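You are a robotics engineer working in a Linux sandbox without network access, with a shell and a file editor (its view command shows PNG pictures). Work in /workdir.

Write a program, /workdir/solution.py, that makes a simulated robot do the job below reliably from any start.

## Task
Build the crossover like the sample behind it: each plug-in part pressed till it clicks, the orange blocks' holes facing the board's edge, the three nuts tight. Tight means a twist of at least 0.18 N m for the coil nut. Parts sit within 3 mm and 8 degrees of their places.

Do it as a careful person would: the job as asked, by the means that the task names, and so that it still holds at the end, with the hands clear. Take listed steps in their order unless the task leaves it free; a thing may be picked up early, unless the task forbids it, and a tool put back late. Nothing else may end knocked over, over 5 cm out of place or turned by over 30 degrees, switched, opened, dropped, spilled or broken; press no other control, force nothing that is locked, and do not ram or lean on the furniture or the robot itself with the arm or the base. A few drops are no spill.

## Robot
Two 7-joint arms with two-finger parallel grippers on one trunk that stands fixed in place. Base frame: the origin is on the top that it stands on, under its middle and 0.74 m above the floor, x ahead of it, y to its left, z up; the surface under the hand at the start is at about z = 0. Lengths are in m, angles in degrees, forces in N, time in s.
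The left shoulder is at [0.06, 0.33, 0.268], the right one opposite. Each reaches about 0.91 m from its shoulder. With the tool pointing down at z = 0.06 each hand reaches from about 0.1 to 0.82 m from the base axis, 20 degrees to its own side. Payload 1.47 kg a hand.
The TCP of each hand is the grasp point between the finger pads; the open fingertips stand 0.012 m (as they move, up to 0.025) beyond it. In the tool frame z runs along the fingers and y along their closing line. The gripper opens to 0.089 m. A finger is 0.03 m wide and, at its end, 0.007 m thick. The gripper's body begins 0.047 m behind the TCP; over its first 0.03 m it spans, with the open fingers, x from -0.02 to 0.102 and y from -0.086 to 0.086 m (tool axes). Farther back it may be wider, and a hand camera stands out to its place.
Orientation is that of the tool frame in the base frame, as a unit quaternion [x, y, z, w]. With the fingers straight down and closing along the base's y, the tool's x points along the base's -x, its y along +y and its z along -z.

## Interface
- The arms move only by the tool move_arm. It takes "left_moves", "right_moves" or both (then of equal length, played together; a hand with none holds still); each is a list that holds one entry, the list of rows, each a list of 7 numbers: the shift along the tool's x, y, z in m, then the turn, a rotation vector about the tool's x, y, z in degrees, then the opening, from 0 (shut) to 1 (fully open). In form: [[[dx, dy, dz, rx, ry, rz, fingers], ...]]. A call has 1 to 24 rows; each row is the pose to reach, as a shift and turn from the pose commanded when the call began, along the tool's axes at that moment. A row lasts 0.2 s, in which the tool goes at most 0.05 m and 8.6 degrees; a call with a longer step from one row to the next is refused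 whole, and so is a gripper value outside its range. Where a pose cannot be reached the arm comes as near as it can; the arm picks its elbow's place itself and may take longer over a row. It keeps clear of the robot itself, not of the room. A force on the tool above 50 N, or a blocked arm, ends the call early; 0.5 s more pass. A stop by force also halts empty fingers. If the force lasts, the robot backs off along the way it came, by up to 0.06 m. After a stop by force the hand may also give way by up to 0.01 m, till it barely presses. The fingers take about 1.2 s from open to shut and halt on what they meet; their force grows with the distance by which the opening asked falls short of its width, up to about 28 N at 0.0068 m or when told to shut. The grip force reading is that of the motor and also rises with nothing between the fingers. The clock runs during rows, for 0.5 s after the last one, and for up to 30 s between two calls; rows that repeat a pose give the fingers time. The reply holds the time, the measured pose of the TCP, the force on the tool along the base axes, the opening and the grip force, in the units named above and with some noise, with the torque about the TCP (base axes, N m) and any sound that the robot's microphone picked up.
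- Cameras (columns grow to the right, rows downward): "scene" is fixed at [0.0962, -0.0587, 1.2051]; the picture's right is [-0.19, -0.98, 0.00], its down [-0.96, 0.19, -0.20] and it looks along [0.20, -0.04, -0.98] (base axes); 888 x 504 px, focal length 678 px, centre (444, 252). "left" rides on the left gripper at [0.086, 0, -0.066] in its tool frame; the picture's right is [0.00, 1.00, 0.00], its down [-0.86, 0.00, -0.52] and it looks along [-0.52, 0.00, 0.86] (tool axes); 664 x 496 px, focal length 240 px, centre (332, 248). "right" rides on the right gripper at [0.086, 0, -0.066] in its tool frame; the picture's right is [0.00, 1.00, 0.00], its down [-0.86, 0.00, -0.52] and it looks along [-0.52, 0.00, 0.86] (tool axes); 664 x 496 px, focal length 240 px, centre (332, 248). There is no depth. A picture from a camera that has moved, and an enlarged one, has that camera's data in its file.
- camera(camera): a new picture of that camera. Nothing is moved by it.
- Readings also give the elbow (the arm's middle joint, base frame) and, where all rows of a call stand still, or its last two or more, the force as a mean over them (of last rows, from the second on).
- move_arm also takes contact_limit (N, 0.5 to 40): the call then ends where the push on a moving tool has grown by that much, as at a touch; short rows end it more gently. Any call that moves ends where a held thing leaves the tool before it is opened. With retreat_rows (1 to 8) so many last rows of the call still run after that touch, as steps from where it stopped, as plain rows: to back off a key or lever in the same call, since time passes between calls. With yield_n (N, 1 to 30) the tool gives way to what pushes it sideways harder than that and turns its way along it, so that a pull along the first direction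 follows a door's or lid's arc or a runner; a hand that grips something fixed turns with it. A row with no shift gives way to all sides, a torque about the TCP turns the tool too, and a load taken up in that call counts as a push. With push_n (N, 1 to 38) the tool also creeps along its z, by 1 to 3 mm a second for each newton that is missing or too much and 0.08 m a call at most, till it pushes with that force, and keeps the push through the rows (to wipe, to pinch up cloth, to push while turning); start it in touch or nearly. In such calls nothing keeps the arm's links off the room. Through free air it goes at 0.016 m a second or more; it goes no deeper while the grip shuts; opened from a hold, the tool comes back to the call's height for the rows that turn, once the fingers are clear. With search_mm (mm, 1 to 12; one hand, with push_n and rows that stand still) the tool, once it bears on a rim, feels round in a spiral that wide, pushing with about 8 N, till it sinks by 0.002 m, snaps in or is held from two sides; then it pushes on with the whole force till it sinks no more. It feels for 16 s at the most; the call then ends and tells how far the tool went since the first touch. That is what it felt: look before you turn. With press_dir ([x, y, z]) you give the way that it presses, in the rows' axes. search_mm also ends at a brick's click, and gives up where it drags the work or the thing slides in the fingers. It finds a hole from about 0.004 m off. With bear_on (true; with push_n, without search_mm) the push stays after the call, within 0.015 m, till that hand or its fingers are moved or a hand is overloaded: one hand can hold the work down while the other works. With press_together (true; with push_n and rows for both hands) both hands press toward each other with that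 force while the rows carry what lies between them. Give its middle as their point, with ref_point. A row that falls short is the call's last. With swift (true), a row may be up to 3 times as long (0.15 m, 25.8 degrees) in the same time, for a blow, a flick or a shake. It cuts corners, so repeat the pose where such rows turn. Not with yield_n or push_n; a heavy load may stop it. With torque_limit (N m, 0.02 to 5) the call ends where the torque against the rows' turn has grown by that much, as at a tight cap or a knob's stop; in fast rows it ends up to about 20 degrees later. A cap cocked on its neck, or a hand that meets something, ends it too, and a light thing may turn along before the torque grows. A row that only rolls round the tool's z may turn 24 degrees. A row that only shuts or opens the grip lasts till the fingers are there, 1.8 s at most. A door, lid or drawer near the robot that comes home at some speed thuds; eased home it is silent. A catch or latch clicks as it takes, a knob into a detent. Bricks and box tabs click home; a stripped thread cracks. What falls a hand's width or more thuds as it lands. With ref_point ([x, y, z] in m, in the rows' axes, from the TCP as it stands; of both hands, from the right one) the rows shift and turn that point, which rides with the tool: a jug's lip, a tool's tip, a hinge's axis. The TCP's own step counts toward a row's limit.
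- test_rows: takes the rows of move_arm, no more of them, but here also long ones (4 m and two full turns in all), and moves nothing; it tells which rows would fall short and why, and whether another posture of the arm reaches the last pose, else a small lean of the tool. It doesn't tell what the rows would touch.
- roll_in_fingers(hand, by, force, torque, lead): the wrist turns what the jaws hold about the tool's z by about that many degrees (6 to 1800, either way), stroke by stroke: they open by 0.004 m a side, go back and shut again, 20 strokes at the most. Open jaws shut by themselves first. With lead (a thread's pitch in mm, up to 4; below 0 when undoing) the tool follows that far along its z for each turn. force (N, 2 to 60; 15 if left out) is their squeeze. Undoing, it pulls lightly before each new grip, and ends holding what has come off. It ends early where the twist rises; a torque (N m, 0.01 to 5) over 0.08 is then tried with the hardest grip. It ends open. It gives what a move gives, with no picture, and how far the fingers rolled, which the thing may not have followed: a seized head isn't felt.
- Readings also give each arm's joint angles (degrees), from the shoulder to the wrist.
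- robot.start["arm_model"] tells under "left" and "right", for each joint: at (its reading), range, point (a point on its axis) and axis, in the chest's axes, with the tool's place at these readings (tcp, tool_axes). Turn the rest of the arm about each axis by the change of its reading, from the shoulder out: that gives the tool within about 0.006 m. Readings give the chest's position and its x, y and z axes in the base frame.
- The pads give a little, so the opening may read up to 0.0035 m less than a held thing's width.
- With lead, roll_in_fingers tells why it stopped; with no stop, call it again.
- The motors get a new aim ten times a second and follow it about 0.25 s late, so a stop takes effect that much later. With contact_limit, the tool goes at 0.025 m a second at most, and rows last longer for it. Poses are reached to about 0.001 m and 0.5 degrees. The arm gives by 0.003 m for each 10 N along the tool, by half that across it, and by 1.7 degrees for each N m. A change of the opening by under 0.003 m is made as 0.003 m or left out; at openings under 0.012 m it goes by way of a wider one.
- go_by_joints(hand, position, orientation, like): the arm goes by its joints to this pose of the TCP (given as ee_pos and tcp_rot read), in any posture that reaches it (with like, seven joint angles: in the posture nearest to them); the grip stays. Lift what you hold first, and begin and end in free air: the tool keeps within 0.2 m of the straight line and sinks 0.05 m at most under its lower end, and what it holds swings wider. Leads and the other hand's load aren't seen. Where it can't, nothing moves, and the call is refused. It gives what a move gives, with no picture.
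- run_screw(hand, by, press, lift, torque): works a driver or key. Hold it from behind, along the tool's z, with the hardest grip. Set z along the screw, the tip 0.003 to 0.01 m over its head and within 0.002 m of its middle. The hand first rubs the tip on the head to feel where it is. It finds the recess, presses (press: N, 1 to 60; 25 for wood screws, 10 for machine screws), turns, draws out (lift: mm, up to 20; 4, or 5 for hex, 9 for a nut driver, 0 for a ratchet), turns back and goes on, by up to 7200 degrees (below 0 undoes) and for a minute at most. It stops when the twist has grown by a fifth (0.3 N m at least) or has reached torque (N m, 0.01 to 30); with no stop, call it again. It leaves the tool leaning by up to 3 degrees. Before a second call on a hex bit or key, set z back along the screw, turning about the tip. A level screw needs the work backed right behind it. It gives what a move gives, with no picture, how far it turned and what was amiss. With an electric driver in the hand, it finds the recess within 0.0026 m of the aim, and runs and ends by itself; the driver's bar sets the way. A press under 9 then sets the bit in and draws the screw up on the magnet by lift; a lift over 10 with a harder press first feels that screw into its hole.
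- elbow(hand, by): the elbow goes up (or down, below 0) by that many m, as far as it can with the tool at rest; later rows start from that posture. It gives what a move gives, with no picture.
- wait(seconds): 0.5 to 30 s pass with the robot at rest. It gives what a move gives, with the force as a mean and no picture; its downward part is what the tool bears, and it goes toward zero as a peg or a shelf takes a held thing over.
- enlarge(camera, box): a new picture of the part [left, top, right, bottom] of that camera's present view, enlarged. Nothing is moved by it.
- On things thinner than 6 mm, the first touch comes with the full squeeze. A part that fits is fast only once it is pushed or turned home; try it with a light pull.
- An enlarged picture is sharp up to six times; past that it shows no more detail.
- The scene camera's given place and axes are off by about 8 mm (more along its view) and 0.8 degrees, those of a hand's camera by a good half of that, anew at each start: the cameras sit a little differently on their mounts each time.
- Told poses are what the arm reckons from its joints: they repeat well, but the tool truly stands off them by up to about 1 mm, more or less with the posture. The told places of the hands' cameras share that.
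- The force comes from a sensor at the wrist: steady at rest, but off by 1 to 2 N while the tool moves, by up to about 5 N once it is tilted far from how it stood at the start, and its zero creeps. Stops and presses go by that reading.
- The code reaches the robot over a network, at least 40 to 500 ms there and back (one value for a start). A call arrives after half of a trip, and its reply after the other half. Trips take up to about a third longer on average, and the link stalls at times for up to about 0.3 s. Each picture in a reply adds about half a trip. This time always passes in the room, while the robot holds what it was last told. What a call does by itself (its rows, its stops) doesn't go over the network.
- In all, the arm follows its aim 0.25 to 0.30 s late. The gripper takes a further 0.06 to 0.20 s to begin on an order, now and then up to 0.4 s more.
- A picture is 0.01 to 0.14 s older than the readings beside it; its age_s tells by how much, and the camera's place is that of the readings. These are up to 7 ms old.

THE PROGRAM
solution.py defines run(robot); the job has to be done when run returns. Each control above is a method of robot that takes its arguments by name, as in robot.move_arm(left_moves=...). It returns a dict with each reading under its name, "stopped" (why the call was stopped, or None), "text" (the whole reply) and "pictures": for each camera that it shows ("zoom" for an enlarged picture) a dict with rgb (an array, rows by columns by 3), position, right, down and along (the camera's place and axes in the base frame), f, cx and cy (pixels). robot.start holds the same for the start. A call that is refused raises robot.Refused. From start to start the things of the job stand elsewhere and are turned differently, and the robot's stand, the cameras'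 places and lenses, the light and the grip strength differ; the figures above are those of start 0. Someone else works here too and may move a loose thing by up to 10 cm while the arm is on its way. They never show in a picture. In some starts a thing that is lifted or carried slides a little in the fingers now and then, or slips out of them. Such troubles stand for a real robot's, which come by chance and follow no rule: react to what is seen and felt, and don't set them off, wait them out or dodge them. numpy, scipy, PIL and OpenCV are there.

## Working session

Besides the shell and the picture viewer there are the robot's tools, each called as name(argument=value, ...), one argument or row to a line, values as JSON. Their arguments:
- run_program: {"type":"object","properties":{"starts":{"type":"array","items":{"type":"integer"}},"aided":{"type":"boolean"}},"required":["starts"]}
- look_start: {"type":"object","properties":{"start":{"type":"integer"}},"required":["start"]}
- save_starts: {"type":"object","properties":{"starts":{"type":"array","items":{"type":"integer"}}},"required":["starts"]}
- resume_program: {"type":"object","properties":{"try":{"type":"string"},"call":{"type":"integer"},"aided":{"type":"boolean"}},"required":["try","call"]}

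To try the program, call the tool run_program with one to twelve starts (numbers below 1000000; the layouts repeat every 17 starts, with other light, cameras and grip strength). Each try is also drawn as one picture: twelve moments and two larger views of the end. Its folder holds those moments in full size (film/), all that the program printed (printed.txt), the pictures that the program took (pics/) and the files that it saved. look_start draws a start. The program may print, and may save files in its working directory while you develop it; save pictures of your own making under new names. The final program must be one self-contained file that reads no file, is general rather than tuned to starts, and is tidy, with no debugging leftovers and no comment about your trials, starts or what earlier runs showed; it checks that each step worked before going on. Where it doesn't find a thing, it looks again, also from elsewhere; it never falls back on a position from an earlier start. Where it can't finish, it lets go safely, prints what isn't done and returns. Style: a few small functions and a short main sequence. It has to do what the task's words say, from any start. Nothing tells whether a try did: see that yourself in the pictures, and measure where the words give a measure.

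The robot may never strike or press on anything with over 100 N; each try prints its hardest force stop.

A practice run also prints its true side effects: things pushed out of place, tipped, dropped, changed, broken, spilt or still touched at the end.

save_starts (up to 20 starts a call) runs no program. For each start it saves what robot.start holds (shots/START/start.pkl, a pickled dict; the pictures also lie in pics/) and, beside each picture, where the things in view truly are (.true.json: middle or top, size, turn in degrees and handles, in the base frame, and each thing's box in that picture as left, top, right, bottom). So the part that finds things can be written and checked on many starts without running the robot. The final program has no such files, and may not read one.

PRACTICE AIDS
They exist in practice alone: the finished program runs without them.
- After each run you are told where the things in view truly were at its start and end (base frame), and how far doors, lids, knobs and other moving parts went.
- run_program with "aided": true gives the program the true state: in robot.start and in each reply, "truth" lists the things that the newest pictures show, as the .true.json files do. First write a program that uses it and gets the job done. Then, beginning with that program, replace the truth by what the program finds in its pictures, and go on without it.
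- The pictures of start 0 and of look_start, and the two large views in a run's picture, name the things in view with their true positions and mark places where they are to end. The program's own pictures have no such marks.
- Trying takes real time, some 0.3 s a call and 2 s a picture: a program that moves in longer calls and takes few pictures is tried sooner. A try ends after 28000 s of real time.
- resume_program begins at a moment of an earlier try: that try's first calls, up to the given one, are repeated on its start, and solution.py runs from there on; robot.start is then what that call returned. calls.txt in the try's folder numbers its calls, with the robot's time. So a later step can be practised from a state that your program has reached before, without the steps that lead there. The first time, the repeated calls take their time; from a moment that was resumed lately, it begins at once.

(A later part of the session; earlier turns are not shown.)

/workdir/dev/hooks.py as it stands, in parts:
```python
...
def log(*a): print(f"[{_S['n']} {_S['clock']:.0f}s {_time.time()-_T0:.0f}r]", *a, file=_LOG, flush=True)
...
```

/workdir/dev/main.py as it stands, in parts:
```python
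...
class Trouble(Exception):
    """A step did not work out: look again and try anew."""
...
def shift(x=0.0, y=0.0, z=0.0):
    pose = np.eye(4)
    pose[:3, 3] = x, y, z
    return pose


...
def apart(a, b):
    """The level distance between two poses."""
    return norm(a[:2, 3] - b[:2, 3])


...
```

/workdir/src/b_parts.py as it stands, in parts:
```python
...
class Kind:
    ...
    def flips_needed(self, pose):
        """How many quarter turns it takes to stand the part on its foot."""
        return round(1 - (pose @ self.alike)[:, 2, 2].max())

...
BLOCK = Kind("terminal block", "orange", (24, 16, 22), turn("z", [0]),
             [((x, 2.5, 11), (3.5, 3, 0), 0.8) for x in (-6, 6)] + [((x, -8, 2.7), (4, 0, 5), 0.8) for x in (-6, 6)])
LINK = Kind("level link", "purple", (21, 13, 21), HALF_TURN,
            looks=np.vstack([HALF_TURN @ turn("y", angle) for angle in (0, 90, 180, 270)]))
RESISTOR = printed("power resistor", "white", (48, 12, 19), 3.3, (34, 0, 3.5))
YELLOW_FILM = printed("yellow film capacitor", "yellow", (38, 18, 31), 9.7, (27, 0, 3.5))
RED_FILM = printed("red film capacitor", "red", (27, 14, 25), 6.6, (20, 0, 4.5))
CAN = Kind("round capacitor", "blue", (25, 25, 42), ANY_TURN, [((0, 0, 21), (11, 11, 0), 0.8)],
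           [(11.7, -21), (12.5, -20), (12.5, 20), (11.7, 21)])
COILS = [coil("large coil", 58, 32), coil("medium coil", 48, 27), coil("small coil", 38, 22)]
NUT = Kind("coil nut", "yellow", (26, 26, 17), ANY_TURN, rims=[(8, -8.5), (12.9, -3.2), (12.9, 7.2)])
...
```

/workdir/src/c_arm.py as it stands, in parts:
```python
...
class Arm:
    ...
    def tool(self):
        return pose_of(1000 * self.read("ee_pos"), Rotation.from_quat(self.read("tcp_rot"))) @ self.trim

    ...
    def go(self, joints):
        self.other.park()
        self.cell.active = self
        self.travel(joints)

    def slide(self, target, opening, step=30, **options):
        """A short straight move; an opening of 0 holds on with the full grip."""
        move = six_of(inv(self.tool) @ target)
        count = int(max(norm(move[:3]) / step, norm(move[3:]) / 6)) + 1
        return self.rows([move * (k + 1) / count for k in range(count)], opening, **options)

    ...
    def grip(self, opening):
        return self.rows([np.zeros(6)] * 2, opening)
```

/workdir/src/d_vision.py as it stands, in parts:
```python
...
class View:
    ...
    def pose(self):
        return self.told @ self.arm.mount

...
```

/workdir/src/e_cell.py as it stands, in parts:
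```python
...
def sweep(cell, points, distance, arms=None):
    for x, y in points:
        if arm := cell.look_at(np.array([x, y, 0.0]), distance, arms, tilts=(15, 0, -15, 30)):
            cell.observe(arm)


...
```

```bash
cd /workdir && cat src/e_cell.py src/f_plan.py
```

```text
# ---------------------------------------------------------------- the bench

COARSE = 4  # cells of a plan to one of the map of tall things
TALL = 290


class Cell:
    """What is known of the bench, kept up to date from the hands' pictures."""

    def __init__(self, robot):
        self.robot, self.reading = robot, robot.start
        self.random = np.random.default_rng(0)
        self.arms = [Arm(self, name) for name in ("left", "right")]
        self.active = self.board = self.sample = None
        self.taken = self.holding = None  # the part that is being moved, and the pick that has it
        self.clicked = self.board_lost = False
        self.doubts, self.fallen = [], []  # places that want another look, and kinds to look for on the board
        self.parts, self.seats, self.sample_sightings = [], [], []
        self.seen, self.floor = np.zeros((2, *PLAN_SHAPE), bool)[:, ::COARSE, ::COARSE]
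        self.grid = np.dstack([*np.indices(self.seen.shape)[::-1] * PLAN_STEP * COARSE + PLAN_CORNER[:, None, None],
                               0 * self.seen])
        sideways = np.vstack([part for arm in self.arms for part in arm.balls(arm.joints, arm.opening)])[:, 1]
        self.walls = np.array([670, max(540, sideways.max() + 70), max(540, -sideways.min() + 70)])
        self.update_map()

    def call(self, control, **arguments):
        reply = getattr(self.robot, control)(**arguments)
        if "clock" in reply:
            self.reading = reply
        self.clicked |= "heard: snap" in reply["text"]
        if (pick := self.holding) and ("left the tool" in reply["text"] or pick.arm.opening < 7):
            self.holding, self.fallen = None, [pick.kind] * 3
            self.doubts.append(pick.arm.tool[:2, 3])
            raise Trouble(f"the {pick.kind.name} slipped out")
        return reply

    def built(self):
        """The prisms of the sample and of the board with all that is on it."""
        prisms = []
        if self.sample is not None:
            prisms += [prism(self.sample @ shift(y=(front + 235) / 2), 330, 235 - front, top) for front, top in SAMPLE_STEPS]
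        if self.board is not None:
            prisms.append(prism(self.board, *BOARD_SIZE, BOARD_TOP))
            prisms += [prism(self.board @ shift(x, y) @ turn("z", yaw), *kind.size[:2] + 6, BOARD_TOP + RIM_HEIGHT - 1)
                       for kind, x, y, yaw in SOCKETS]
            prisms += [prism(self.board @ shift(x, y), 6, 6, BOARD_TOP + kind.size[2] + STUD_OVER_COIL, 3)
                       for kind, x, y in STUDS]
            prisms += [seat.kind.obstacle(self.board @ seat.pose) for seat in self.seats if seat.filled]
        return prisms

    def update_obstacles(self):
        back, left, right = self.walls + 1000
        walls = [prism(shift(*middle), 2000, 2000, 2000) for middle in ((back, 0), (400, left), (400, -right))]
        loose = [part.kind.obstacle(part.pose) for part in self.parts if part is not self.taken]
        self.prisms = np.array(FIXTURES + self.built() + walls + loose)

    def take(self, part):
        self.taken = part
        self.update_obstacles()

    def update_map(self):
        """Whatever is wide and has never shown as table is taken to be tall."""
        modelled = gap_to_prisms(self.grid, FIXTURES + self.built()[:4]) < 25
        covered, step = ~self.floor & ~modelled & (self.seen | (self.grid[..., 0] > 450)), PLAN_STEP * COARSE
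        tall = cv2.dilate(opened(covered, 70 / step), disc(54 / step)) & covered
        self.clearance = np.maximum(cv2.distanceTransform(1 - tall, cv2.DIST_L2, 5) * step - 10, 0)
        for x, y, _ in (part.pose[:3, 3] for part in self.parts):
            if self.mapped(self.clearance, np.array([x, y])) > 20:
                self.walls = np.maximum(self.walls, [x + 110, y + 200, 200 - y])
        self.update_obstacles()

    def mapped(self, layer, points):
        column, row = np.moveaxis(np.rint(Plan.cells(points[..., :2]) / COARSE).astype(int), -1, 0)
        return layer[row.clip(0, layer.shape[0] - 1), column.clip(0, layer.shape[1] - 1)]

    def distance(self, points):
        """From each point to the nearest obstacle."""
        tall = np.hypot(self.mapped(self.clearance, points), np.maximum(points[..., 2] - TALL, 0))
        return np.minimum(gap_to_prisms(points, self.prisms), tall)

    def gap(self, balls):
        """The narrowest gap between a set of balls and the bench; the fingers may come close to the table."""
        return (np.minimum(self.distance(balls), balls[..., 2] + 3) - balls[..., 3]).min(-1)

    def picture(self, arm, point=None):
        """A picture with the arm at rest: the whole view, or what lies round a point, enlarged."""
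        self.call("wait", seconds=0.5)
        if point is None:
            view = View(arm, self.call("camera", camera=arm.name)["pictures"][arm.name])
        else:
            lens = self.robot.start["pictures"][arm.name]
            x, y, depth = carry(inv(arm.tool @ CAMERA_MOUNT @ arm.mount), [point])[0]
            size = np.array(lens["rgb"].shape[1::-1])
            half = size * min(70 * lens["f"] / depth / size[0], 0.45)
            middle = np.clip(np.array([x, y]) * lens["f"] / depth + [lens["cx"], lens["cy"]], half, size - half)
            box = np.r_[middle - half, middle + half].astype(int).tolist()
            view = View(arm, self.call("enlarge", camera=arm.name, box=box)["pictures"]["zoom"])
        arm.trim = arm.trim @ inv(arm.tool) @ view.told @ inv(CAMERA_MOUNT)
        return view

    def observe(self, arm):
        """Takes a picture and learns from it where the table is free, and where the sample and the parts are."""
        view = self.picture(arm)
        if arm.white is None:
            balance_white(view)
        plan = Plan(view)
        self.seen |= plan.seen[::COARSE, ::COARSE]
        self.floor |= large_patches(opened(plan.table, 5), 80 / PLAN_STEP)[::COARSE, ::COARSE]
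        if len(self.sample_sightings) < 7 and (sighting := plan.link_slot()):
            self.sample_sightings.append(sighting)
            frames = np.array([frame for _, frame in self.sample_sightings])
            self.sample = levelled(np.median(frames, 0), 0)
        if self.sample is not None and self.board is not None:
            self.update_parts(plan)
        self.update_map()
        return plan

    def update_parts(self, plan):
        eye = plan.view.eye
        for part in list(self.parts):
            footprint = plan.view.dropped(part.pose[:3, 3]) + 4 * COMPASS
            if norm(eye - part.pose[:3, 3]) < 1.3 * part.distance and plan.share(plan.table, footprint) > 0.95:
                self.parts.remove(part)
        for part in plan.parts():
            if gap_to_prisms(np.linspace(part.pose[:3, 3], eye, 40), self.built()).min() == 0:
                continue
            known = min(self.parts, key=lambda known: apart(known.pose, part.pose), default=None)
            if known is None or apart(known.pose, part.pose) > 0.5 * min(known.kind.size[1], part.kind.size[1]) + 6:
                self.parts.append(part)
            elif part.distance < 1.1 * known.distance:
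                known.kind, known.pose, known.distance = part.kind, part.kind.nearest(part.pose, known.pose), part.distance

    def look_at(self, point, distance, arms=None, yaws=range(0, 360, 45), tilts=(10, 25, -10, 40)):
        """Brings a hand's camera to where it sees a point, looking along one of the yaws; gives that arm, or None."""
        for tilt in tilts:
            options = []
            for arm, yaw in product(arms or self.arms, yaws):
                camera = pointing(yaw, tilt) @ CAMERA_MOUNT
                tool = shift(*point - distance * camera[:3, 2] - camera[:3, 3]) @ pointing(yaw, tilt)
                sight = point - np.outer(np.linspace(0.2, 0.8, 9) * distance, camera[:3, 2])
                if gap_to_prisms(sight, FIXTURES + self.built()).min() > 10 and (found := arm.posture_for(tool, 60, 10)):
                    if gap_between(np.c_[sight, np.full(9, 10)], arm.balls(found[1], 60)[0]) > 0:
                        options.append((found[0] + 50 * (arm is not self.active), arm, found[1]))
            for _, arm, joints in sorted(options, key=lambda option: option[0])[:2]:
                try:
                    arm.go(joints)
                    return arm
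                except Trouble:
                    continue
        return None

    def fit_board(self, view, reaches):
        """The board's pose as one picture has it, or None if the board is not where it was."""
        likeness, shown = view.likeness("green"), view.unhidden()
        for seat in self.seats:
            if seat.filled:
                outline = view.pixels(carry(self.board @ seat.pose, seat.kind.corners))
                cv2.fillConvexPoly(shown, cv2.convexHull(np.int32(outline)), 0)
        pose, score = fit_edges(view, np.where(shown, likeness, np.nan), board_outline, self.board, ANY_WAY, reaches)
        if score < 0.35 or abs(pose[2, 3] - BOARD_TOP) > 4 or pose[2, 2] < 0.999:
            return None
        self.board = levelled(pose, BOARD_TOP)
        self.update_obstacles()
        return pose


def find_the_board(cell, arms=None):
    """Looks over the bench till the board shows."""
    for x, y in product((270, 200, 340), (0, 180, -180)):
        if arm := cell.look_at(np.array([x, y, 0.0]), 430, arms, tilts=(25, 10)):
            if (pose := find_board(cell.observe(arm))) is not None:
                cell.board = levelled(pose, BOARD_TOP)
                return cell.update_map()
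    raise Trouble("the board is nowhere to be seen")


def calibrate_on_board(cell, arm):
    """Shows the board to a hand's camera from four sides."""
    for _ in range(3):
        find_the_board(cell, [arm])
        sightings = []
        for yaw in (0, 90, 180, 270):
            if cell.look_at(cell.board[:3, 3], 230, [arm], (yaw - 20, yaw, yaw + 20), (10, 25, 0, 40)):
                plan = cell.observe(arm)
                if (pose := find_board(plan)) is not None:
                    sightings.append((plan.view, pose))
        if len(sightings) >= 3 and (board := calibrate(arm, sightings)) is not None:
            cell.board = board
            return cell.update_map()
    raise Trouble("could not calibrate a camera")


def sweep(cell, points, distance, arms=None):
    for x, y in points:
        if arm := cell.look_at(np.array([x, y, 0.0]), distance, arms, tilts=(15, 0, -15, 30)):
            cell.observe(arm)


def survey(cell):
    """Calibrates both cameras, reads the sample and maps the bench."""
    for arm in cell.arms:
        arm.slide(shift(z=max(350 - arm.tool[2, 3], 0)) @ arm.tool, FULL_OPENING)
    for arm, side in zip(cell.arms, (1, -1)):
        calibrate_on_board(cell, arm)
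        for x, y in product((500, 440), cell.board[1, 3] + side * np.array([0, 150, -150])):
            if len(cell.sample_sightings) < 3:
                sweep(cell, [(x, y)], 380, [arm])
        sweep(cell, [(150, side * 150), (170, side * 520), (470, side * 520), (430, cell.board[1, 3] + side * 220)], 380, [arm])
    slots = [slot for slot, _ in cell.sample_sightings]
    if not slots:
        raise Trouble("could not read the sample")
    cell.seats = make_seats(max(slots, key=slots.count))


def inspect(cell, part):
    """Looks at a part from nearby, from more sides if need be, till it is clear how it lies."""
    kind, totals, tried = part.kind, [], []
    for _ in range(4):
        diagonal = bearing(*np.array(kind.obstacle(part.pose))[[3, 2]]) + 45
        arm = None
        for distance, yaws in product((200, 290), (np.arange(0, 360, 90), np.arange(22.5, 360, 45))):
            fresh = [yaw for yaw in diagonal + yaws if all(np.cos(np.radians(yaw - old)) < 0.8 for old in tried)]
            arm = arm or cell.look_at(part.pose[:3, 3], distance, None, fresh, (0, -15, 15, 35))
        if arm is None:
            break
        tried.append(bearing(*-arm.tool[[1, 0], 0]))
        plan = cell.observe(arm)
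        if part not in cell.parts or part.kind is not kind:
            raise Trouble(f"the {kind.name} is no longer there")
        poses = likely_poses(plan, cell.picture(arm, part.pose[:3, 3]), part)
        if poses:
            floor = min((total for total, _ in totals), default=0)
            totals = sorted(((evidence + max((total for total, old in totals if kind.same_way(old, pose)), default=floor), pose)
                             for evidence, pose in poses), key=lambda entry: -entry[0])
            best, part.pose = totals[0][0], kind.nearest(totals[0][1], part.pose)
            if all(best - total > 0.75 for total, pose in totals if not kind.same_way(pose, part.pose)):
                break
    if not totals:
        cell.parts.remove(part)
        raise Trouble(f"found no {kind.name} where one seemed to be")
    part.distance = norm(plan.view.eye - part.pose[:3, 3])
    cell.parts = [other for other in cell.parts if other is part or apart(other.pose, part.pose) > kind.size[1] / 2 + 5]




def find_fallen(cell, kind):
    """The outline, seen from straight above, of a part that lies loose on the board or leans on it; or None."""
    spot = cell.board[:3, 3] + np.r_[cell.random.uniform(-40, 40, 2), 0]
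    for distance in (300, 200):
        if (arm := cell.look_at(spot, distance, tilts=(30, 15, 45, 0))) is None:
            return None
        plan = cell.observe(arm)
        for known in cell.parts + [Part(seat.kind, cell.board @ seat.pose) for seat in cell.seats if seat.filled]:
            plan.hide(carry(known.pose, known.kind.corners + 1.5 * np.sign(known.kind.corners)))
        outlines = [plan.view.dropped(np.c_[hull, 0 * hull[:, 0]], BOARD_TOP + kind.size[1] / 2)
                    for hull in plan.blobs(kind.colour, 12, 100, thinnest=7)]
        outlines = [outline for outline in outlines
                    if gap_to_prisms(np.c_[outline, 0 * outline[:, 0]], [prism(cell.board, *BOARD_SIZE, 0)]).min() < 5]
        if not outlines:
            return None
        outline = max(outlines, key=lambda outline: cv2.contourArea(np.float32(outline)))
        spot = np.r_[cv2.minAreaRect(np.float32(outline))[0], BOARD_TOP]
    return outline
# ---------------------------------------------------------------- planning how to move a part

HOVER, PUSH = 65, 75
FLIP_TILT = 60  # a part taken with this tilt stands a quarter turn higher once the hand leans 30 degrees back


@dataclass(eq=False)
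class Pick:
    """A way to take hold of a part."""
    arm: Arm
    kind: Kind
    hold: np.ndarray  # the tool's pose in the part's frame
    width: float
    opening: float
    joints: np.ndarray  # hovering above it
    strain: float
    flip: bool


@dataclass(eq=False)
class Transfer:
    """A pick and where it takes the part: to a seat, or to another place on the table."""
    pick: Pick
    target: np.ndarray  # the part's pose at the end
    joints: np.ndarray  # hovering above that
    seat: Seat = None


def grip_height(kind):
    """How far above a part's foot the fingertips must stay when it is seated."""
    return 4.5 if kind in COILS or kind is NUT else RIM_HEIGHT + 2.5


def grasp(kind, pose, yaw, tilt, height, style):
    """The tool's pose for a grasp with the fingers' lowest corner at a height, and the width between them."""
    tool, lean = pointing(yaw, tilt), turn("z", yaw)[:3, 0]
    width = 2 * kind.extent(tool[:3, 1] @ pose[:3, :3])
    cos, sin = np.cos(np.radians(tilt)), np.sin(np.radians(tilt))
    beyond = {"middle": 12 * sin,
              "flip": min(12 * sin, kind.extent(-lean @ pose[:3, :3]) - FINGER_HALF_WIDTH * cos),
              "near edge": min(12 * sin, 4 - kind.extent(lean @ pose[:3, :3]) + FINGER_HALF_WIDTH * cos)}[style]
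    tips = [*pose[:2, 3], height + FINGER_HALF_WIDTH * abs(sin)] - beyond * lean
    return shift(*tips) @ tool @ shift(z=-fingertips(width)), width


def picks(cell, kind, pose, tilts, height, style="middle", wanted=lambda arm, hold, width: True):
    """The free grasps of a part, easiest first for each tilt."""
    round_top = kind.rims and abs(pose[2, 2]) > 0.9
    yaws = bearing(*pose[[1, 0], np.argmin(abs(pose[2, :3]))]) + np.arange(0, 360, 30 if round_top else 90)
    if style == "flip":
        yaws = [yaw for yaw in yaws if kind.flips_needed(turn("y", -90) @ turn("z", -yaw) @ pose) < kind.flips_needed(pose)]
    for tilt in tilts:
        found = []
        for arm, yaw in product(cell.arms, yaws):
            tool, width = grasp(kind, pose, yaw, tilt, height, style)
            hold = inv(pose) @ tool
            if cell.gap(carry_balls(tool, hand_balls(width))) < 0 or not wanted(arm, hold, width):
                continue
            for spare in (16, 8):
                if free := arm.posture_for(tool, width + spare, 1.5, HOVER):
                    strain = free[0] + 50 * (arm is not cell.active) + 5 * (16 - spare)
                    found.append(Pick(arm, kind, hold, width, width + spare, free[1], strain, style == "flip"))
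                    break
        yield from sorted(found, key=lambda pick: pick.strain)


def open_spots(cell, start, goal):
    """Free places on the table, those on the way from start to goal first."""
    spots = np.array([(x, y, 0.0) for x in range(140, 520, 20) for y in range(-600, 600, 20)])
    room = cell.distance(spots) * cell.mapped(cell.seen, spots)
    cost = norm(spots - goal, axis=1) + 0.6 * norm(spots - start, axis=1) - 4 * np.minimum(room, 90)
    cost += sum(4 * np.maximum(300 - norm(spots[:, :2] - arm.shoulder[:2], axis=1), 0) for arm in cell.arms)
    cost[room < 48] = np.inf
    while np.isfinite(cost.min()):
        spot = spots[cost.argmin()]
        cost[norm(spots - spot, axis=1) < 90] = np.inf
        yield spot


def stagings(cell, pick, pose, goal):
    """Transfers that set a held part down on the table."""
    tool = pose @ pick.hold
    yaw = bearing(-tool[0, 1], tool[1, 1])
    turned = turn("y", -90 * pick.flip) @ turn("z", -yaw) @ shift(*-pose[:3, 3]) @ pose
    for spot in islice(open_spots(cell, pose[:3, 3], goal[:3, 3]), 10):
        found = []
        for spin in turn("z", yaw + np.arange(0, 360, 45)):
            target = pick.kind.resting(*spot[:2], spin @ turned)
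            if free := pick.arm.posture_for(shift(z=2) @ target @ pick.hold, pick.opening, 2.5, HOVER):
                found.append((free[0], Transfer(pick, target, free[1])))
        yield from (transfer for _, transfer in sorted(found, key=lambda entry: entry[0])[:4])


def pushes(cell, part):
    """(arm, joints aloft, tool, shift to aloft, direction) for ways to push a part into the open with shut fingers."""
    foot = part.pose[:3, 3] * [1, 1, 0]
    room = cell.distance(foot + COMPASS_TURNS[:, None, :3, 0] * [[25], [50], [PUSH]]).sum(1)
    for aside, way in product((1, 4, 7, 10), COMPASS_TURNS[np.argsort(-room)[:14]]):
        behind = part.kind.extent(-way[:3, 0] @ part.pose[:3, :3]) + FINGER_HALF_WIDTH + 4
        for side, yaw in product((1, -1), (0, 180)):
            tips = shift(*foot) @ way @ shift(-behind, side * aside, 8) @ turn("x", -50 * side)
            tool, aloft = tips @ pointing(yaw, 0) @ shift(z=-fingertips(0)), way[:3, :3] @ [0, 45 * side, HOVER]
            path = np.array([shift(*gone * way[:3, 0]) @ tool for gone in np.linspace(0, PUSH, 7)])
            for arm in cell.arms if cell.gap(carry_balls(path, hand_balls(0))).min() > 0 else ():
                ends = [arm.posture_for(pose, 0, 0) for pose in (shift(*aloft) @ tool, tool, path[-1])]
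                if all(ends) and np.ptp([joints for _, joints in ends], axis=0).max() < 50:
                    yield arm, ends[0][1], tool, aloft, way[:3, 0]


def rescues(cell, kind, outline):
    """(stand-in part, transfer) for ways to lift a fallen part, of which only the outline is known, off the board."""
    (x, y), _, angle = cv2.minAreaRect(np.float32(outline))
    for heights in ((2, BOARD_TOP + 2, BOARD_TOP + RIM_HEIGHT + 1), (24, 34, 44)):
        for spin, height in product((0, 25, -25, 45), heights):
            pose = shift(x, y, height + 6) @ turn("z", angle + spin)
            box = Kind(kind.name, kind.colour, (*np.ptp(outline @ pose[:2, :2], axis=0), 12), HALF_TURN)
            for pick in picks(cell, box, pose, (0, 25, -25), height):
                yield from ((Part(box, pose, np.inf), transfer) for transfer in stagings(cell, pick, pose, pose))


class Planner:
    """Searches for chains of transfers that bring a kind of part to a seat, with the arm twisted so far at most."""

    def __init__(self, cell, seat, most_twist):
        self.cell, self.seat, self.kind, self.most_twist = cell, seat, seat.kind, most_twist
        self.goal, self.known = cell.board @ seat.pose, {}

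    def easy(self, moves):
        return (move for move in moves if twist(move.joints) < self.most_twist)

    def at_seat(self, arm, hold, width):
        """(strain, joints, the part's pose) for the easiest way to have a part, so held, in the seat; or None."""
        ways = []
        for target in self.goal @ self.kind.alike:
            tool = target @ hold
            key = (arm, *np.rint(12 * tool[:3, :3]).ravel())
                self.known[key] = tool[2, 2] < 0 and arm.posture_for(tool, width + 7, 1, HOVER, any_wrist=True)
            if self.known[key] and twist(self.known[key][1]) < self.most_twist:
                ways.append((*self.known[key], target))
        return min(ways, key=lambda way: way[0], default=None)

    def fittings(self, pose):
        """Transfers that take an upright part to the seat, easiest first; a nut needs the hand straight above it."""
        for tilts in [(0,)] + [(25, -25)] * (self.kind is not NUT):
            grasps = self.easy(picks(self.cell, self.kind, pose, tilts, grip_height(self.kind), wanted=self.at_seat))
            ways = [(pick, *self.at_seat(pick.arm, pick.hold, pick.width)) for pick in grasps]
            for pick, _, joints, target in sorted(ways, key=lambda way: way[0].strain + way[1]):
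                yield Transfer(pick, target, joints, self.seat)

    def transfers(self, pose, stops):
        """The first transfers of chains with so many stops on the table, one for each pick."""
        if stops == 0:
            yield from self.fittings(pose)
            return
        flips = self.kind.flips_needed(pose)
        styles = [([FLIP_TILT], 1.5, "flip", None)] * (flips > 0)
        if stops > flips:
            styles += [((0, 20, -20, 40, -30, 60), 2, "middle", 4), ((45, 60), 1.5, "near edge", 2)]
        for *style, most in styles:
            for pick in islice(self.easy(picks(self.cell, self.kind, pose, *style)), most):
                places = islice(self.easy(stagings(self.cell, pick, pose, self.goal)), 16 if stops == 1 else 8)
                yield from islice((each for each in places if next(self.transfers(each.target, stops - 1), None)), 1)


def next_transfer(cell, part, seat):
    """The best next move for a part, or a less good one for each time that it went wrong; or None."""
    flips = part.kind.flips_needed(part.pose)
    planners = [Planner(cell, seat, most_twist) for most_twist in (60, np.inf)]
    searches = (planner.transfers(part.pose, flips + extra) for planner in planners for extra in (0, 1))
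    options = list(islice(chain.from_iterable(searches), 1 + part.tries))
    return options[part.tries % len(options)] if options else None
```

```bash
cd /workdir && cat src/g_job.py; cat dev/hooks.py dev/exp_drag.py dev/build.py dev/nonuts.py dev/sum.py
```

```text
# ---------------------------------------------------------------- handling a part

NUT_TORQUE = 0.24


def lift(arm, opening):
    """Straight up, till the fingers are above all that stands on the table."""
    arm.slide(shift(z=max(HOVER + 30 - arm.tool[2, 3], 40)) @ arm.tool, opening)


def let_go(arm, opening):
    arm.cell.holding = None
    arm.grip(opening)
    lift(arm, opening)


def measure_held(cell, pick, held, loose_way):
    """The pose of a held part in the tool's frame. One picture tells its place only across one more direction."""
    tool = pick.arm.tool
    view = cell.picture(pick.arm, (tool @ held)[:3, 3])
    freedoms = np.array([[*tool[:3, 1], 0, 0, 0], [*loose_way, 0, 0, 0], ANY_WAY[5]])
    pose, score = fit_part(view, pick.kind, pick.arm.tool @ held, (5, 2.5, 1.2), freedoms)
    return inv(pick.arm.tool) @ pose if score > 0.3 else held


def hover(arm, opening, joints):
    arm.other.park()
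    arm.grip(opening)
    arm.go(joints)


def seize(cell, pick, pose, narrowest):
    """Lowers the open fingers round a part and shuts them."""
    arm, tool = pick.arm, pose @ pick.hold
    arm.slide(tool, pick.opening, contact_limit=6)
    if arm.tool[2, 3] > tool[2, 3] + 3:
        lift(arm, pick.opening)
        raise Trouble(f"the fingers met something on their way to the {pick.kind.name}")
    arm.grip(0)
    if not narrowest < arm.opening < pick.width + 3:
        let_go(arm, pick.opening)
        raise Trouble(f"the fingers did not get the {pick.kind.name}")
    cell.holding = pick


def pick_up(cell, part, pick):
    """Takes hold of a part, once a last look has shown that it is still there."""
    hover(pick.arm, pick.opening, pick.joints)
    pose, score = fit_part(cell.picture(pick.arm, part.pose[:3, 3]), part.kind, part.pose, (4, 2, 1.2))
    if score < 0.4 or apart(pose, part.pose) > 5:
        raise Trouble(f"the {part.kind.name} has moved")
    part.pose = pose
    seize(cell, pick, pose, pick.width - 4)
    cell.parts.remove(part)


def set_down(cell, part, transfer):
    """Lowers a held part onto the table and leaves it there."""
    pick, arm = transfer.pick, transfer.pick.arm
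    arm.go(transfer.joints)
    arm.slide(shift(z=1) @ transfer.target @ pick.hold, 0, contact_limit=5)
    part.pose = transfer.target
    cell.parts.append(part)
    let_go(arm, pick.opening)


def push_clear(cell, part):
    """Pushes a part that cannot be gripped where it lies into the open."""
    for arm, joints, tool, aloft, direction in islice(pushes(cell, part), 1):
        hover(arm, 0, joints)
        arm.slide(tool, 0, step=8, contact_limit=5)
        arm.slide(shift(*PUSH * direction) @ arm.tool, 0, step=5, contact_limit=8)
        arm.slide(shift(*aloft - 20 * direction) @ arm.tool, 0, step=8)
        cell.parts.remove(part)
        cell.doubts.append(part.pose[:2, 3] + PUSH * direction[:2])


def rescue(cell, kind, outline):
    """Moves a part that has fallen onto the board back onto the table."""
    for part, transfer in islice(rescues(cell, kind, outline), 1):
        hover(transfer.pick.arm, transfer.pick.opening, transfer.pick.joints)
        seize(cell, transfer.pick, part.pose, 9)
        lift(transfer.pick.arm, 0)
        set_down(cell, part, transfer)
        cell.doubts.append(part.pose[:2, 3])


def locate_seat(cell, arm, on_board, reaches):
    """The pose of a seat, from a picture of the board round it."""
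    board = cell.fit_board(cell.picture(arm), reaches)
    if board is None:
        cell.board_lost = True
        raise Trouble("the board has moved")
    return levelled(board @ on_board, (board @ on_board)[2, 3])


def enter(cell, transfer, held):
    """Lowers a held part into its socket or onto its stud till it bears; gives its pose in the tool and its seat's."""
    arm, seat = transfer.pick.arm, transfer.seat
    on_board = inv(cell.board) @ transfer.target
    arm.go(transfer.joints)
    target = locate_seat(cell, arm, on_board, (8, 4, 2, 1.2))
    held = measure_held(cell, transfer.pick, held, (0, 0, 1))
    arm.slide(shift(z=seat.entry + 6) @ target @ inv(held), 0, contact_limit=8)
    target = locate_seat(cell, arm, on_board, (2.5, 1.2))
    arm.slide(shift(z=seat.entry + 3) @ target @ inv(held), 0)
    step, deep_enough = (5, 8) if seat.kind in COILS else (2, seat.entry - 2.3)
    for search in (4, 6, None):
        arm.slide(shift(z=-3) @ target @ inv(held), 0, step=step, contact_limit=8)
        if cell.clicked or (arm.tool @ held)[2, 3] < target[2, 3] + deep_enough:
            return held, target
        if search:
            arm.rows([np.zeros(6)] * 3, 0, push_n=8, search_mm=search, press_dir=(-arm.tool[2, :3]).tolist())
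            target[:2, 3] = (arm.tool @ held)[:2, 3]
    lift(arm, 0)
    raise Trouble(f"the {seat.kind.name} does not go into its place")


def press(cell, arm, forces):
    """Pushes down ever harder till it clicks."""
    for force in forces:
        if not cell.clicked:
            arm.slide(shift(z=-6 - force / 3) @ arm.tool, 0, step=1.2, contact_limit=force)


def press_from_above(cell, pick, target):
    """Lets go of a part in its socket and presses on its top; takes hold of it again if that brings no click."""
    arm, opening, gripping = pick.arm, pick.width + 7, pick.arm.tool
    let_go(arm, opening)
    if not cell.clicked:
        tips = target[:3, 3] + [0, 0, pick.kind.size[2] / 2 + FINGER_HALF_WIDTH]
        arm.grip(0)
        arm.slide(shift(*tips - gripping[:3, 3]) @ gripping @ shift(z=-fingertips(0)), 0, contact_limit=8)
        arm.slide(shift(z=-FINGER_HALF_WIDTH) @ arm.tool, 0, step=2, contact_limit=8)
        press(cell, arm, (25, 35))
        lift(arm, 0)
    if not cell.clicked:
        arm.grip(opening)
        arm.slide(gripping, opening, contact_limit=8)
        arm.grip(0)
        cell.holding = pick


def click_home(cell, part, pick, target):
    """Presses a plug-in part till it clicks, or else takes it out again."""
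    press(cell, pick.arm, (22, 25 if part.kind is LINK else 31))
    if not cell.clicked and part.kind is not LINK:
        press_from_above(cell, pick, target)
    if not cell.clicked:
        lift(pick.arm, 0)
        if part.kind is LINK:  # its foot looks like its other edges: try the next one
            part.pose, pick.hold = part.pose @ turn("y", 90), turn("y", -90) @ pick.hold
        raise Trouble(f"the {part.kind.name} does not click")


def free_roll(arm):
    """How far the wrist is free to roll back and ahead."""
    rolls, reach = np.arange(0, 161, 10), []
    for way in (-1, 1):
        joints = arm.joints + np.outer(way * rolls, np.eye(7)[6])
        links, hand = arm.balls(joints, 40)
        free = (arm.cell.gap(hand[:, -len(BODY_BALLS):]) > 6) & (abs(joints[:, 6]) < 160)
        free &= gap_between(hand, links[:, :-WRIST_BALLS]) > 25
        reach.append(rolls[np.r_[free[1:], False].argmin()])
    return reach


def tighten(cell, arm, held):
    """Runs a nut down its stud, stroke by stroke, till the twist rises; tells whether it went all the way."""
    opening, turned = NUT.size[0] + 9, 0
    cell.holding = None
    arm.grip(opening)
    arm.slide(arm.tool @ shift(x=held[0, 3]), opening)
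    while turned < 2 * NUT_TURNS * 360:
        back, ahead = free_roll(arm)
        back = min(back, 150 - ahead)
        if back > 0:
            arm.rows([np.eye(6)[5] * roll for roll in np.linspace(0, -back, back // 23 + 2)[1:]], opening)
        stroke = int(max(back + ahead, 10))
        text = cell.call("roll_in_fingers", hand=arm.name, by=stroke, torque=NUT_TORQUE, lead=THREAD_PITCH)["text"]
        turned += stroke
        if "on nothing" in text:
            cell.fallen = [NUT] * 3
            raise Trouble("the coil nut fell off its stud")
        if "rose to the torque" in text:
            return turned > 0.7 * NUT_TURNS * 360
    return False


def fit(cell, part, transfer):
    """Puts a held part into its seat and makes it fast."""
    pick, arm, seat = transfer.pick, transfer.pick.arm, transfer.seat
    held = inv(pick.hold)
    if arm.tool[2, 0] > -0.2:  # a low camera cannot tell how far off the part stands
        held = measure_held(cell, pick, held, np.cross(arm.tool[:3, 1], [0, 0, 1]))
    lift(arm, 0)
    cell.clicked = False
    held, target = enter(cell, transfer, held)
    if seat.kind not in (*COILS, NUT):
        click_home(cell, part, pick, target)
    seat.done = seat.kind is not NUT or tighten(cell, arm, held)
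    seat.filled = True
    let_go(arm, max(pick.width + 7, arm.opening))


# ---------------------------------------------------------------- the job

def find_part(cell, kind):
    """The handiest loose part of a kind; looks over the bench again if none is known."""
    for x, y in product((330, 150, 520), (0, 250, -250, 500, -500, 700, -700)):
        if parts := [part for part in cell.parts if part.kind is kind]:
            return min(parts, key=lambda part: (part.tries, apart(part.pose, cell.active.tool)))
        sweep(cell, [(x, y)], 300)
    cell.fallen = [kind] * 2
    raise Trouble(f"found no {kind.name}")


def advance(cell, seat):
    """Moves a part one step towards a seat: turns it upright, hands it on by way of the table, or fits it."""
    part = find_part(cell, seat.kind)
    try:
        inspect(cell, part)
        cell.take(part)
        transfer = next_transfer(cell, part, seat) if part.tries < 4 else None
        if transfer is None:
            if part.tries:
                push_clear(cell, part)
            raise Trouble(f"found no way to bring the {seat.kind.name} to its place")
        pick_up(cell, part, transfer.pick)
        if transfer.seat:
            fit(cell, part, transfer)
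        else:
            lift(transfer.pick.arm, 0)
            set_down(cell, part, transfer)
        part.tries = 0
    except Trouble:
        part.tries += 1
        if pick := cell.holding:
            set_down(cell, part, Transfer(pick, part.pose, pick.joints))
        raise
    finally:
        cell.take(None)


def free_hands(cell):
    """Lets go of what a hand still holds, on whatever lies below it."""
    if pick := cell.holding:
        cell.holding = None
        pick.arm.slide(shift(z=-pick.arm.tool[2, 3]) @ pick.arm.tool, 0, contact_limit=4)
        cell.doubts.append(pick.arm.tool[:2, 3])
        let_go(pick.arm, pick.opening)
    for arm in cell.arms:
        if arm.tool[2, 3] < HOVER + 20:
            lift(arm, arm.opening)


def look_again(cell):
    """Clears up what went wrong since the last step."""
    if cell.board_lost:
        find_the_board(cell)
        cell.board_lost = False
    while cell.doubts or cell.fallen:
        if cell.doubts:
            sweep(cell, [cell.doubts.pop()], 300)
        elif (outline := find_fallen(cell, kind := cell.fallen.pop())) is not None:
            rescue(cell, kind, outline)
        else:
            cell.fallen.clear()


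def urgency(cell, seat):
    stage = 2 if seat.kind is NUT else seat.kind in COILS
    nearest = min((apart(part.pose, cell.active.tool) for part in cell.parts if part.kind is seat.kind), default=2000)
    return stage + seat.tries // 3, seat.tries, nearest


def assemble(cell):
    for _ in range(120):
        seats = [seat for seat in cell.seats if not seat.filled and seat.tries < 12 and (not seat.needs or seat.needs.done)]
        if not seats:
            return
        seat = min(seats, key=lambda seat: urgency(cell, seat))
        try:
            look_again(cell)
            advance(cell, seat)
        except Trouble:
            seat.tries += 1
            free_hands(cell)


def run(robot):
    cell = Cell(robot)
    try:
        survey(cell)
        assemble(cell)
        for arm in cell.arms:
            arm.park()
    except (Trouble, robot.Refused) as trouble:
        print(f"Stopped: {trouble}")
        free_hands(cell)
    for seat in cell.seats:
        if not seat.done:
            print(f"Not done: the {seat.kind.name}")


# ================= dev hooks
import time as _time, pickle as _pickle, traceback as _tb, sys as _sys
np.set_printoptions(precision=1, suppress=True, linewidth=200)
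_LOG = open('log.txt', 'a'); _T0 = _time.time(); _S = dict(n=0, clock=0, truth=[], cell=None, hand='left', pics=[])
def log(*a): print(f"[{_S['n']} {_S['clock']:.0f}s {_time.time()-_T0:.0f}r]", *a, file=_LOG, flush=True)
def _call(self, control, **k):
    _S['cell'] = self
    try: r = _oldcall(self, control, **k)
    except Trouble:
        _S['n'] += 1; log('SLIP', control, [(a.tool[:3, 3].round(), a.opening) for a in self.arms if a is self.active], self.reading['stopped']); raise
    except Exception as e:
        log('REFUSED', control, str(e)[:150], {a: np.round(b, 2).tolist() for a, b in k.items() if a in ('like', 'position')}); raise
    _S['n'] += 1; _S['clock'] = r.get('clock', _S['clock'])
    if r.get('truth'): _S['truth'] = r['truth']
    extra = [l[:170] for l in r['text'].split('\n') if l and not l.startswith(('left_', 'right_', 'chest', 'clock', 'stops so far')) and 'joints allow' not in l] if control not in ('camera', 'enlarge') else []
    h = k.get('hand') or ('left' if 'left_moves' in k else 'right' if 'right_moves' in k else None)
    if control == 'go_by_joints':
        dev = np.array(r[h + '_joint angles']) - k['like']
        if abs(dev).max() > 25: extra.append(f'DEVIATES {np.round(k["like"])} {dev.round()}')
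    if extra and h: log('   .', control, h, k.get('contact_limit', k.get('by', 'SEARCH' if 'search_mm' in k else '')), np.array(r[h + '_ee_pos']) * 1e3, 'F', r[h + '_contact_force'], 'w%.1f' % (1e3 * r[h + '_grip_width']), 'j7 %.0f' % r[h + '_joint angles'][6], [e.replace('the force on the tool changed by as much as was asked; the commanded pose now lies on the row\'s line, as far along as the tool got', 'touch') for e in extra])
    return r
_oldcall = Cell.call; Cell.call = _call
_oldinit = Trouble.__init__
def _tinit(self, *a): _oldinit(self, *a); log('TROUBLE', *a)
Trouble.__init__ = _tinit
def _true(p):
    T = [t for t in _S['truth'] if norm(np.array(t['centre']) * 1e3 - p) < 25 and 'board' not in t['name']]
    return [(t['name'][:9], np.array(t['centre']) * 1e3 - p, t['yaw'], t['tilt']) for t in T]
def _desc(pose): return f"{pose[:3,3]} x{bearing(pose[1,0],pose[0,0]):.1f} top{np.round(pose[:3,2],1)}"
def _wrap(name, after=None, before=None):
    f = globals()[name]
    def g(*a, **k):
        if before: before(*a, **k)
        t = _time.process_time(); r = f(*a, **k); _S['dt'] = _time.process_time() - t
        if after: after(r, *a, **k)
        return r
    globals()[name] = g
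_wrap('calibrate', lambda r, arm, s: log('calibrate', arm.name, len(s), six_of(arm.mount), None if r is None else _desc(r)))
def _dump(c, name):
    _pickle.dump(dict(floor=c.floor, seen=c.seen, sample=c.sample, board=c.board, walls=c.walls, parts=[(p.kind.name, p.pose, p.distance, p.tries) for p in c.parts], seats=[(s.filled, s.done, s.tries) for s in c.seats],
        slot=[s for s, _ in c.sample_sightings], arms=[(a.mount, a.white) for a in c.arms], reading={k: v for k, v in c.reading.items() if k != 'pictures'}, active=c.active.name, model=c.robot.start['arm_model'],
        lens={k: dict(v, rgb=v['rgb'][:, :, :0]) for k, v in c.robot.start['pictures'].items()}), open(name, 'wb'))
_wrap('survey', lambda r, c: log('survey', len(c.parts), ' '.join(sorted(f"{p.kind.name[:3]}({p.pose[0, 3]:.0f},{p.pose[1, 3]:.0f})" for p in c.parts)), [s[0] for s, _ in c.sample_sightings], 'walls', c.walls))
_wrap('advance', None, lambda c, s: (_dump(c, f"s{_S['n']:04d}.pkl"), log('== fill', s.kind.name, s.pose[:2, 3], 'try', s.tries)))
_wrap('inspect', lambda r, c, p: log('inspected', _desc(p.pose), 'flips', p.kind.flips_needed(p.pose), _true(p.pose[:3, 3])))
_wrap('likely_poses', lambda r, *a: log('  likely', np.round(sorted([e for e, p in r])[::-1][:4], 1)))
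_ont = next_transfer
def _nt(c, p, seat):
    t0 = _time.process_time(); r = _ont(c, p, seat)
    if r is None: log('plan none %.1fs' % (_time.process_time() - t0)); return r
    t = p.pose @ r.pick.hold
    log('plan %.1fs' % (_time.process_time() - t0), r.pick.arm.name, 'FIT' if r.seat else 'FLIP' if r.pick.flip else 'SHIFT', 'tilt %.0f' % np.degrees(np.arccos(min(1, -t[2, 2]))), 'w %.0f/%.0f' % (r.pick.width, r.pick.opening), 'to', r.target[:2, 3], 'q', r.pick.joints.round(), r.joints.round()); return r
next_transfer = _nt
def _mh(r, c, pick, held, way): log('  held', r[:3,3], 'd', r[:3,3] - held[:3,3], 'yaw %.1f' % six_of(inv(held) @ r)[5], 'score %.2f' % _S['score'], 'w %.1f' % pick.arm.opening, _true((pick.arm.tool @ r)[:3, 3]))
_wrap('measure_held', _mh)
_wrap('fit_edges', lambda r, *a: _S.update(score=r[1]))
_wrap('locate_seat', lambda r, *a: log('  seat', _desc(r), 'score %.2f' % _S['score']))
_wrap('enter', lambda r, c, t, h: log('  entered', (t.pick.arm.tool @ r[0])[:3, 3] - r[1][:3, 3]))
_wrap('push_clear', lambda r, c, p: log('  PUSHED', p.pose[:3, 3], c.doubts))
_wrap('find_fallen', lambda r, c, k: log('  FALLEN', k.name, r if r is None else np.round(np.hstack(cv2.minAreaRect(np.float32(r))), 1), [(np.array(t['centre']) * 1e3, t['yaw'], t['tilt']) for t in _S['truth'] if r is not None and norm(np.array(t['centre'][:2]) * 1e3 - r.mean(0)) < 20]))
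_wrap('rescue', lambda r, c, k, o: log('  RESCUED', c.doubts))
_wrap('tighten', lambda r, *a: log('  tightened', r))
_wrap('fit', lambda r, c, p, t: log('  FITTED', t.seat.kind.name, t.seat.done))
def _draw(view, pts, name, crop=None):
    a = np.ascontiguousarray(np.uint8(255 * (view.raw[..., ::-1] / 255) ** .7))
    for p in view.pixels(pts):
        if abs(p).max() < 5000: cv2.circle(a, tuple(np.int32(p * 16)), 12, (0, 0, 255), -1, cv2.LINE_AA, 4)
    cv2.imwrite(f"o{_S['n']:04d}_{name}.jpg", a)
def _fp(r, view, kind, pose, reaches=None, *a):
    if reaches: 
        _draw(view, carry(r[0], part_outline(kind)((inv(r[0]) @ view.pose)[:3, 3])[:, 0]), 'held' if a else 'hover')
        _pickle.dump((view.raw, view.focal, view.centre, view.told, view.arm.mount, view.arm.white, view.arm.tool, view.arm.opening, kind.name, pose, r), open(f"d{_S['n']:04d}.pkl", 'wb'))
_wrap('fit_part', _fp)
_ofb = Cell.fit_board
def _fb(self, view, reaches):
    r = _ofb(self, view, reaches); p = self.board if r is None else r
    _draw(view, carry(p, board_outline((inv(p) @ view.pose)[:3, 3])[:, 0]), 'board'); return r
Cell.fit_board = _fb
_run = run
def run(robot):
    try: _run(robot)
    except BaseException:
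        log(_tb.format_exc()); print(_tb.format_exc()[-300:])
    c = _S['cell']; log('END', [(s.kind.name, s.filled, s.tries) for s in c.seats if not s.done])
_as=assemble
def assemble(cell):
    near=min(cell.parts,key=lambda p:norm(p.pose[:2,3]-[60,-330]));log('NEAR',near.kind.name,near.pose[:2,3])
    cell.seats=[s for s in cell.seats if s.kind is near.kind][:1]
    cell.parts=[p for p in cell.parts if p.kind is not near.kind or p is near]
    _as(cell)
import sys,glob
# build.py [final | extra python lines ...]
code=''.join(open(f).read().rstrip('\n')+'\n\n\n' for f in sorted(glob.glob('/workdir/src/*.py'))).rstrip('\n')+'\n'
open('/workdir/dev/main.py','w').write(code)
if sys.argv[1:2]!=['final']: code+=open('/workdir/dev/hooks.py').read()+'\n'+'\n'.join(open(a).read() if a.endswith('.py') else a for a in sys.argv[1:])+'\n'
compile(code,'s','exec');open('/workdir/solution.py','w').write(code);print(len(open('/workdir/dev/main.py').readlines()),'lines')
_ms=make_seats
def make_seats(s): return [x for x in _ms(s) if x.kind is not NUT]
import sys,re,glob
for f in sorted(glob.glob(f'/workdir/runs/{sys.argv[1]}*/log.txt')):
    L=open(f).read().split('\n');cnt=lambda k:sum(k in l for l in L)
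    print('#',f[14:-8],'plans',cnt(' plan '),'fitted',cnt('FITTED'),'search',cnt('SEARCH'),'refused',cnt('REFUSED'),'real',re.findall(r'(\d+)r\]',''.join(L))[-1]);name='';last=None;rep=0
    for l in L:
        o=None
        if '== fill' in l: name=l.split('fill ')[1].split(' [')[0][:10]
        elif 'TROUBLE' in l: o=f"{name}: {l.split('TROUBLE')[1].strip()[:60]}"
        elif 'SLIP' in l: o=name+' '+re.sub(r'array|\s+','',l.split('SLIP')[1])[:50]
        elif 'END' in l or 'DEVIATES' in l or 'thud' in l or 'crack' in l or ('FITTED' in l and 'False' in l) or 'above 50' in l or 'Error' in l or 'out of reach' in l or 'blocked' in l: o=name+' '+l.split('] ',1)[-1][:210]
        if o and o==last: rep+=1;continue
        if o:
            if rep: print('      x',rep);rep=0
            print('  ',l.split()[0],o);last=o
```

```bash
cd /workdir && cat > dev/exp_mix.py <<'EOF'
import os as _os
_start=int(_os.getcwd().split('start')[-1].split('_')[0])
_as=assemble
if _start%17 in (12,14):
    def assemble(cell):
        near=min(cell.parts,key=lambda p:norm(p.pose[:2,3]-[60,-330]));log('NEAR',near.kind.name,near.pose[:2,3])
        cell.seats=[s for s in cell.seats if s.kind is near.kind][:1]
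        others=[p.pose.copy() for p in cell.parts if p.kind is near.kind and p is not near]
        def _fpart(c,kind):
            ps=[p for p in c.parts if p.kind is kind and all(apart(p.pose,o)>20 for o in others)]
            if not ps: raise Trouble('none')
            return ps[0]
        globals()['find_part']=_fpart
        _as(cell)
else:
    _kinds=[BLOCK,CAN,RESISTOR,LINK,COILS[2],YELLOW_FILM,RED_FILM,NUT,COILS[0]]
    _K=_kinds[_start%9]; _rng=np.random.default_rng(_start); _drops=[2]
    _oenter=enter
    def enter(cell,transfer,held):
        if transfer.seat.kind is _K and _drops[0]:
            _drops[0]-=1
            arm=transfer.pick.arm; arm.go(transfer.joints)
            d=cell.board[:2,3]+_rng.uniform(-60,60,2)-arm.tool[:2,3]; d*=min(1,70/norm(d))
            arm.slide(shift(*d,20)@arm.tool,0)
            log('DROP',_K.name,arm.tool[:3,3]); cell.holding=None; arm.grip(70); arm.grip(70)
            cell.fallen=[_K]*3; cell.doubts.append(arm.tool[:2,3]); raise Trouble('dropped on purpose')
        return _oenter(cell,transfer,held)
    def assemble(cell):
        keep=[s for s in cell.seats if s.kind is _K][:1]
        if _K is NUT: keep=[keep[0].needs]+keep
        cell.seats=keep
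        others=[p.pose.copy() for p in sorted((p for p in cell.parts if p.kind is _K),key=lambda p:(_K.flips_needed(p.pose),apart(p.pose,cell.board)))[1:]]
        _ofp=find_part
        def _fpart(c,kind):
            ps=[p for p in c.parts if p.kind is kind and all(apart(p.pose,o)>20 for o in others)]
            if ps: return ps[0]
            if kind is not _K: return _ofp(c,kind)
            sweep(c,[(330,0),(330,250),(330,-250),(150,0)],300)
            c.fallen=[kind]*2; raise Trouble('none')
        globals()['find_part']=_fpart
        for s in keep: s.tries=5
        _as(cell)
EOF
python dev/build.py dev/exp_mix.py; python - <<'EOF'
k=['BLOCK','CAN','RES','LINK','scoil','YEL','RED','NUT','lcoil']
for s in (18,19,20,21,22,23,24,25,26,27,28): print(s,s%17,k[s%9])
EOF
```

```text
1533 lines
18 1 BLOCK
19 2 CAN
20 3 RES
21 4 LINK
22 5 scoil
23 6 YEL
24 7 RED
25 8 NUT
26 9 lcoil
27 10 BLOCK
28 11 CAN
```

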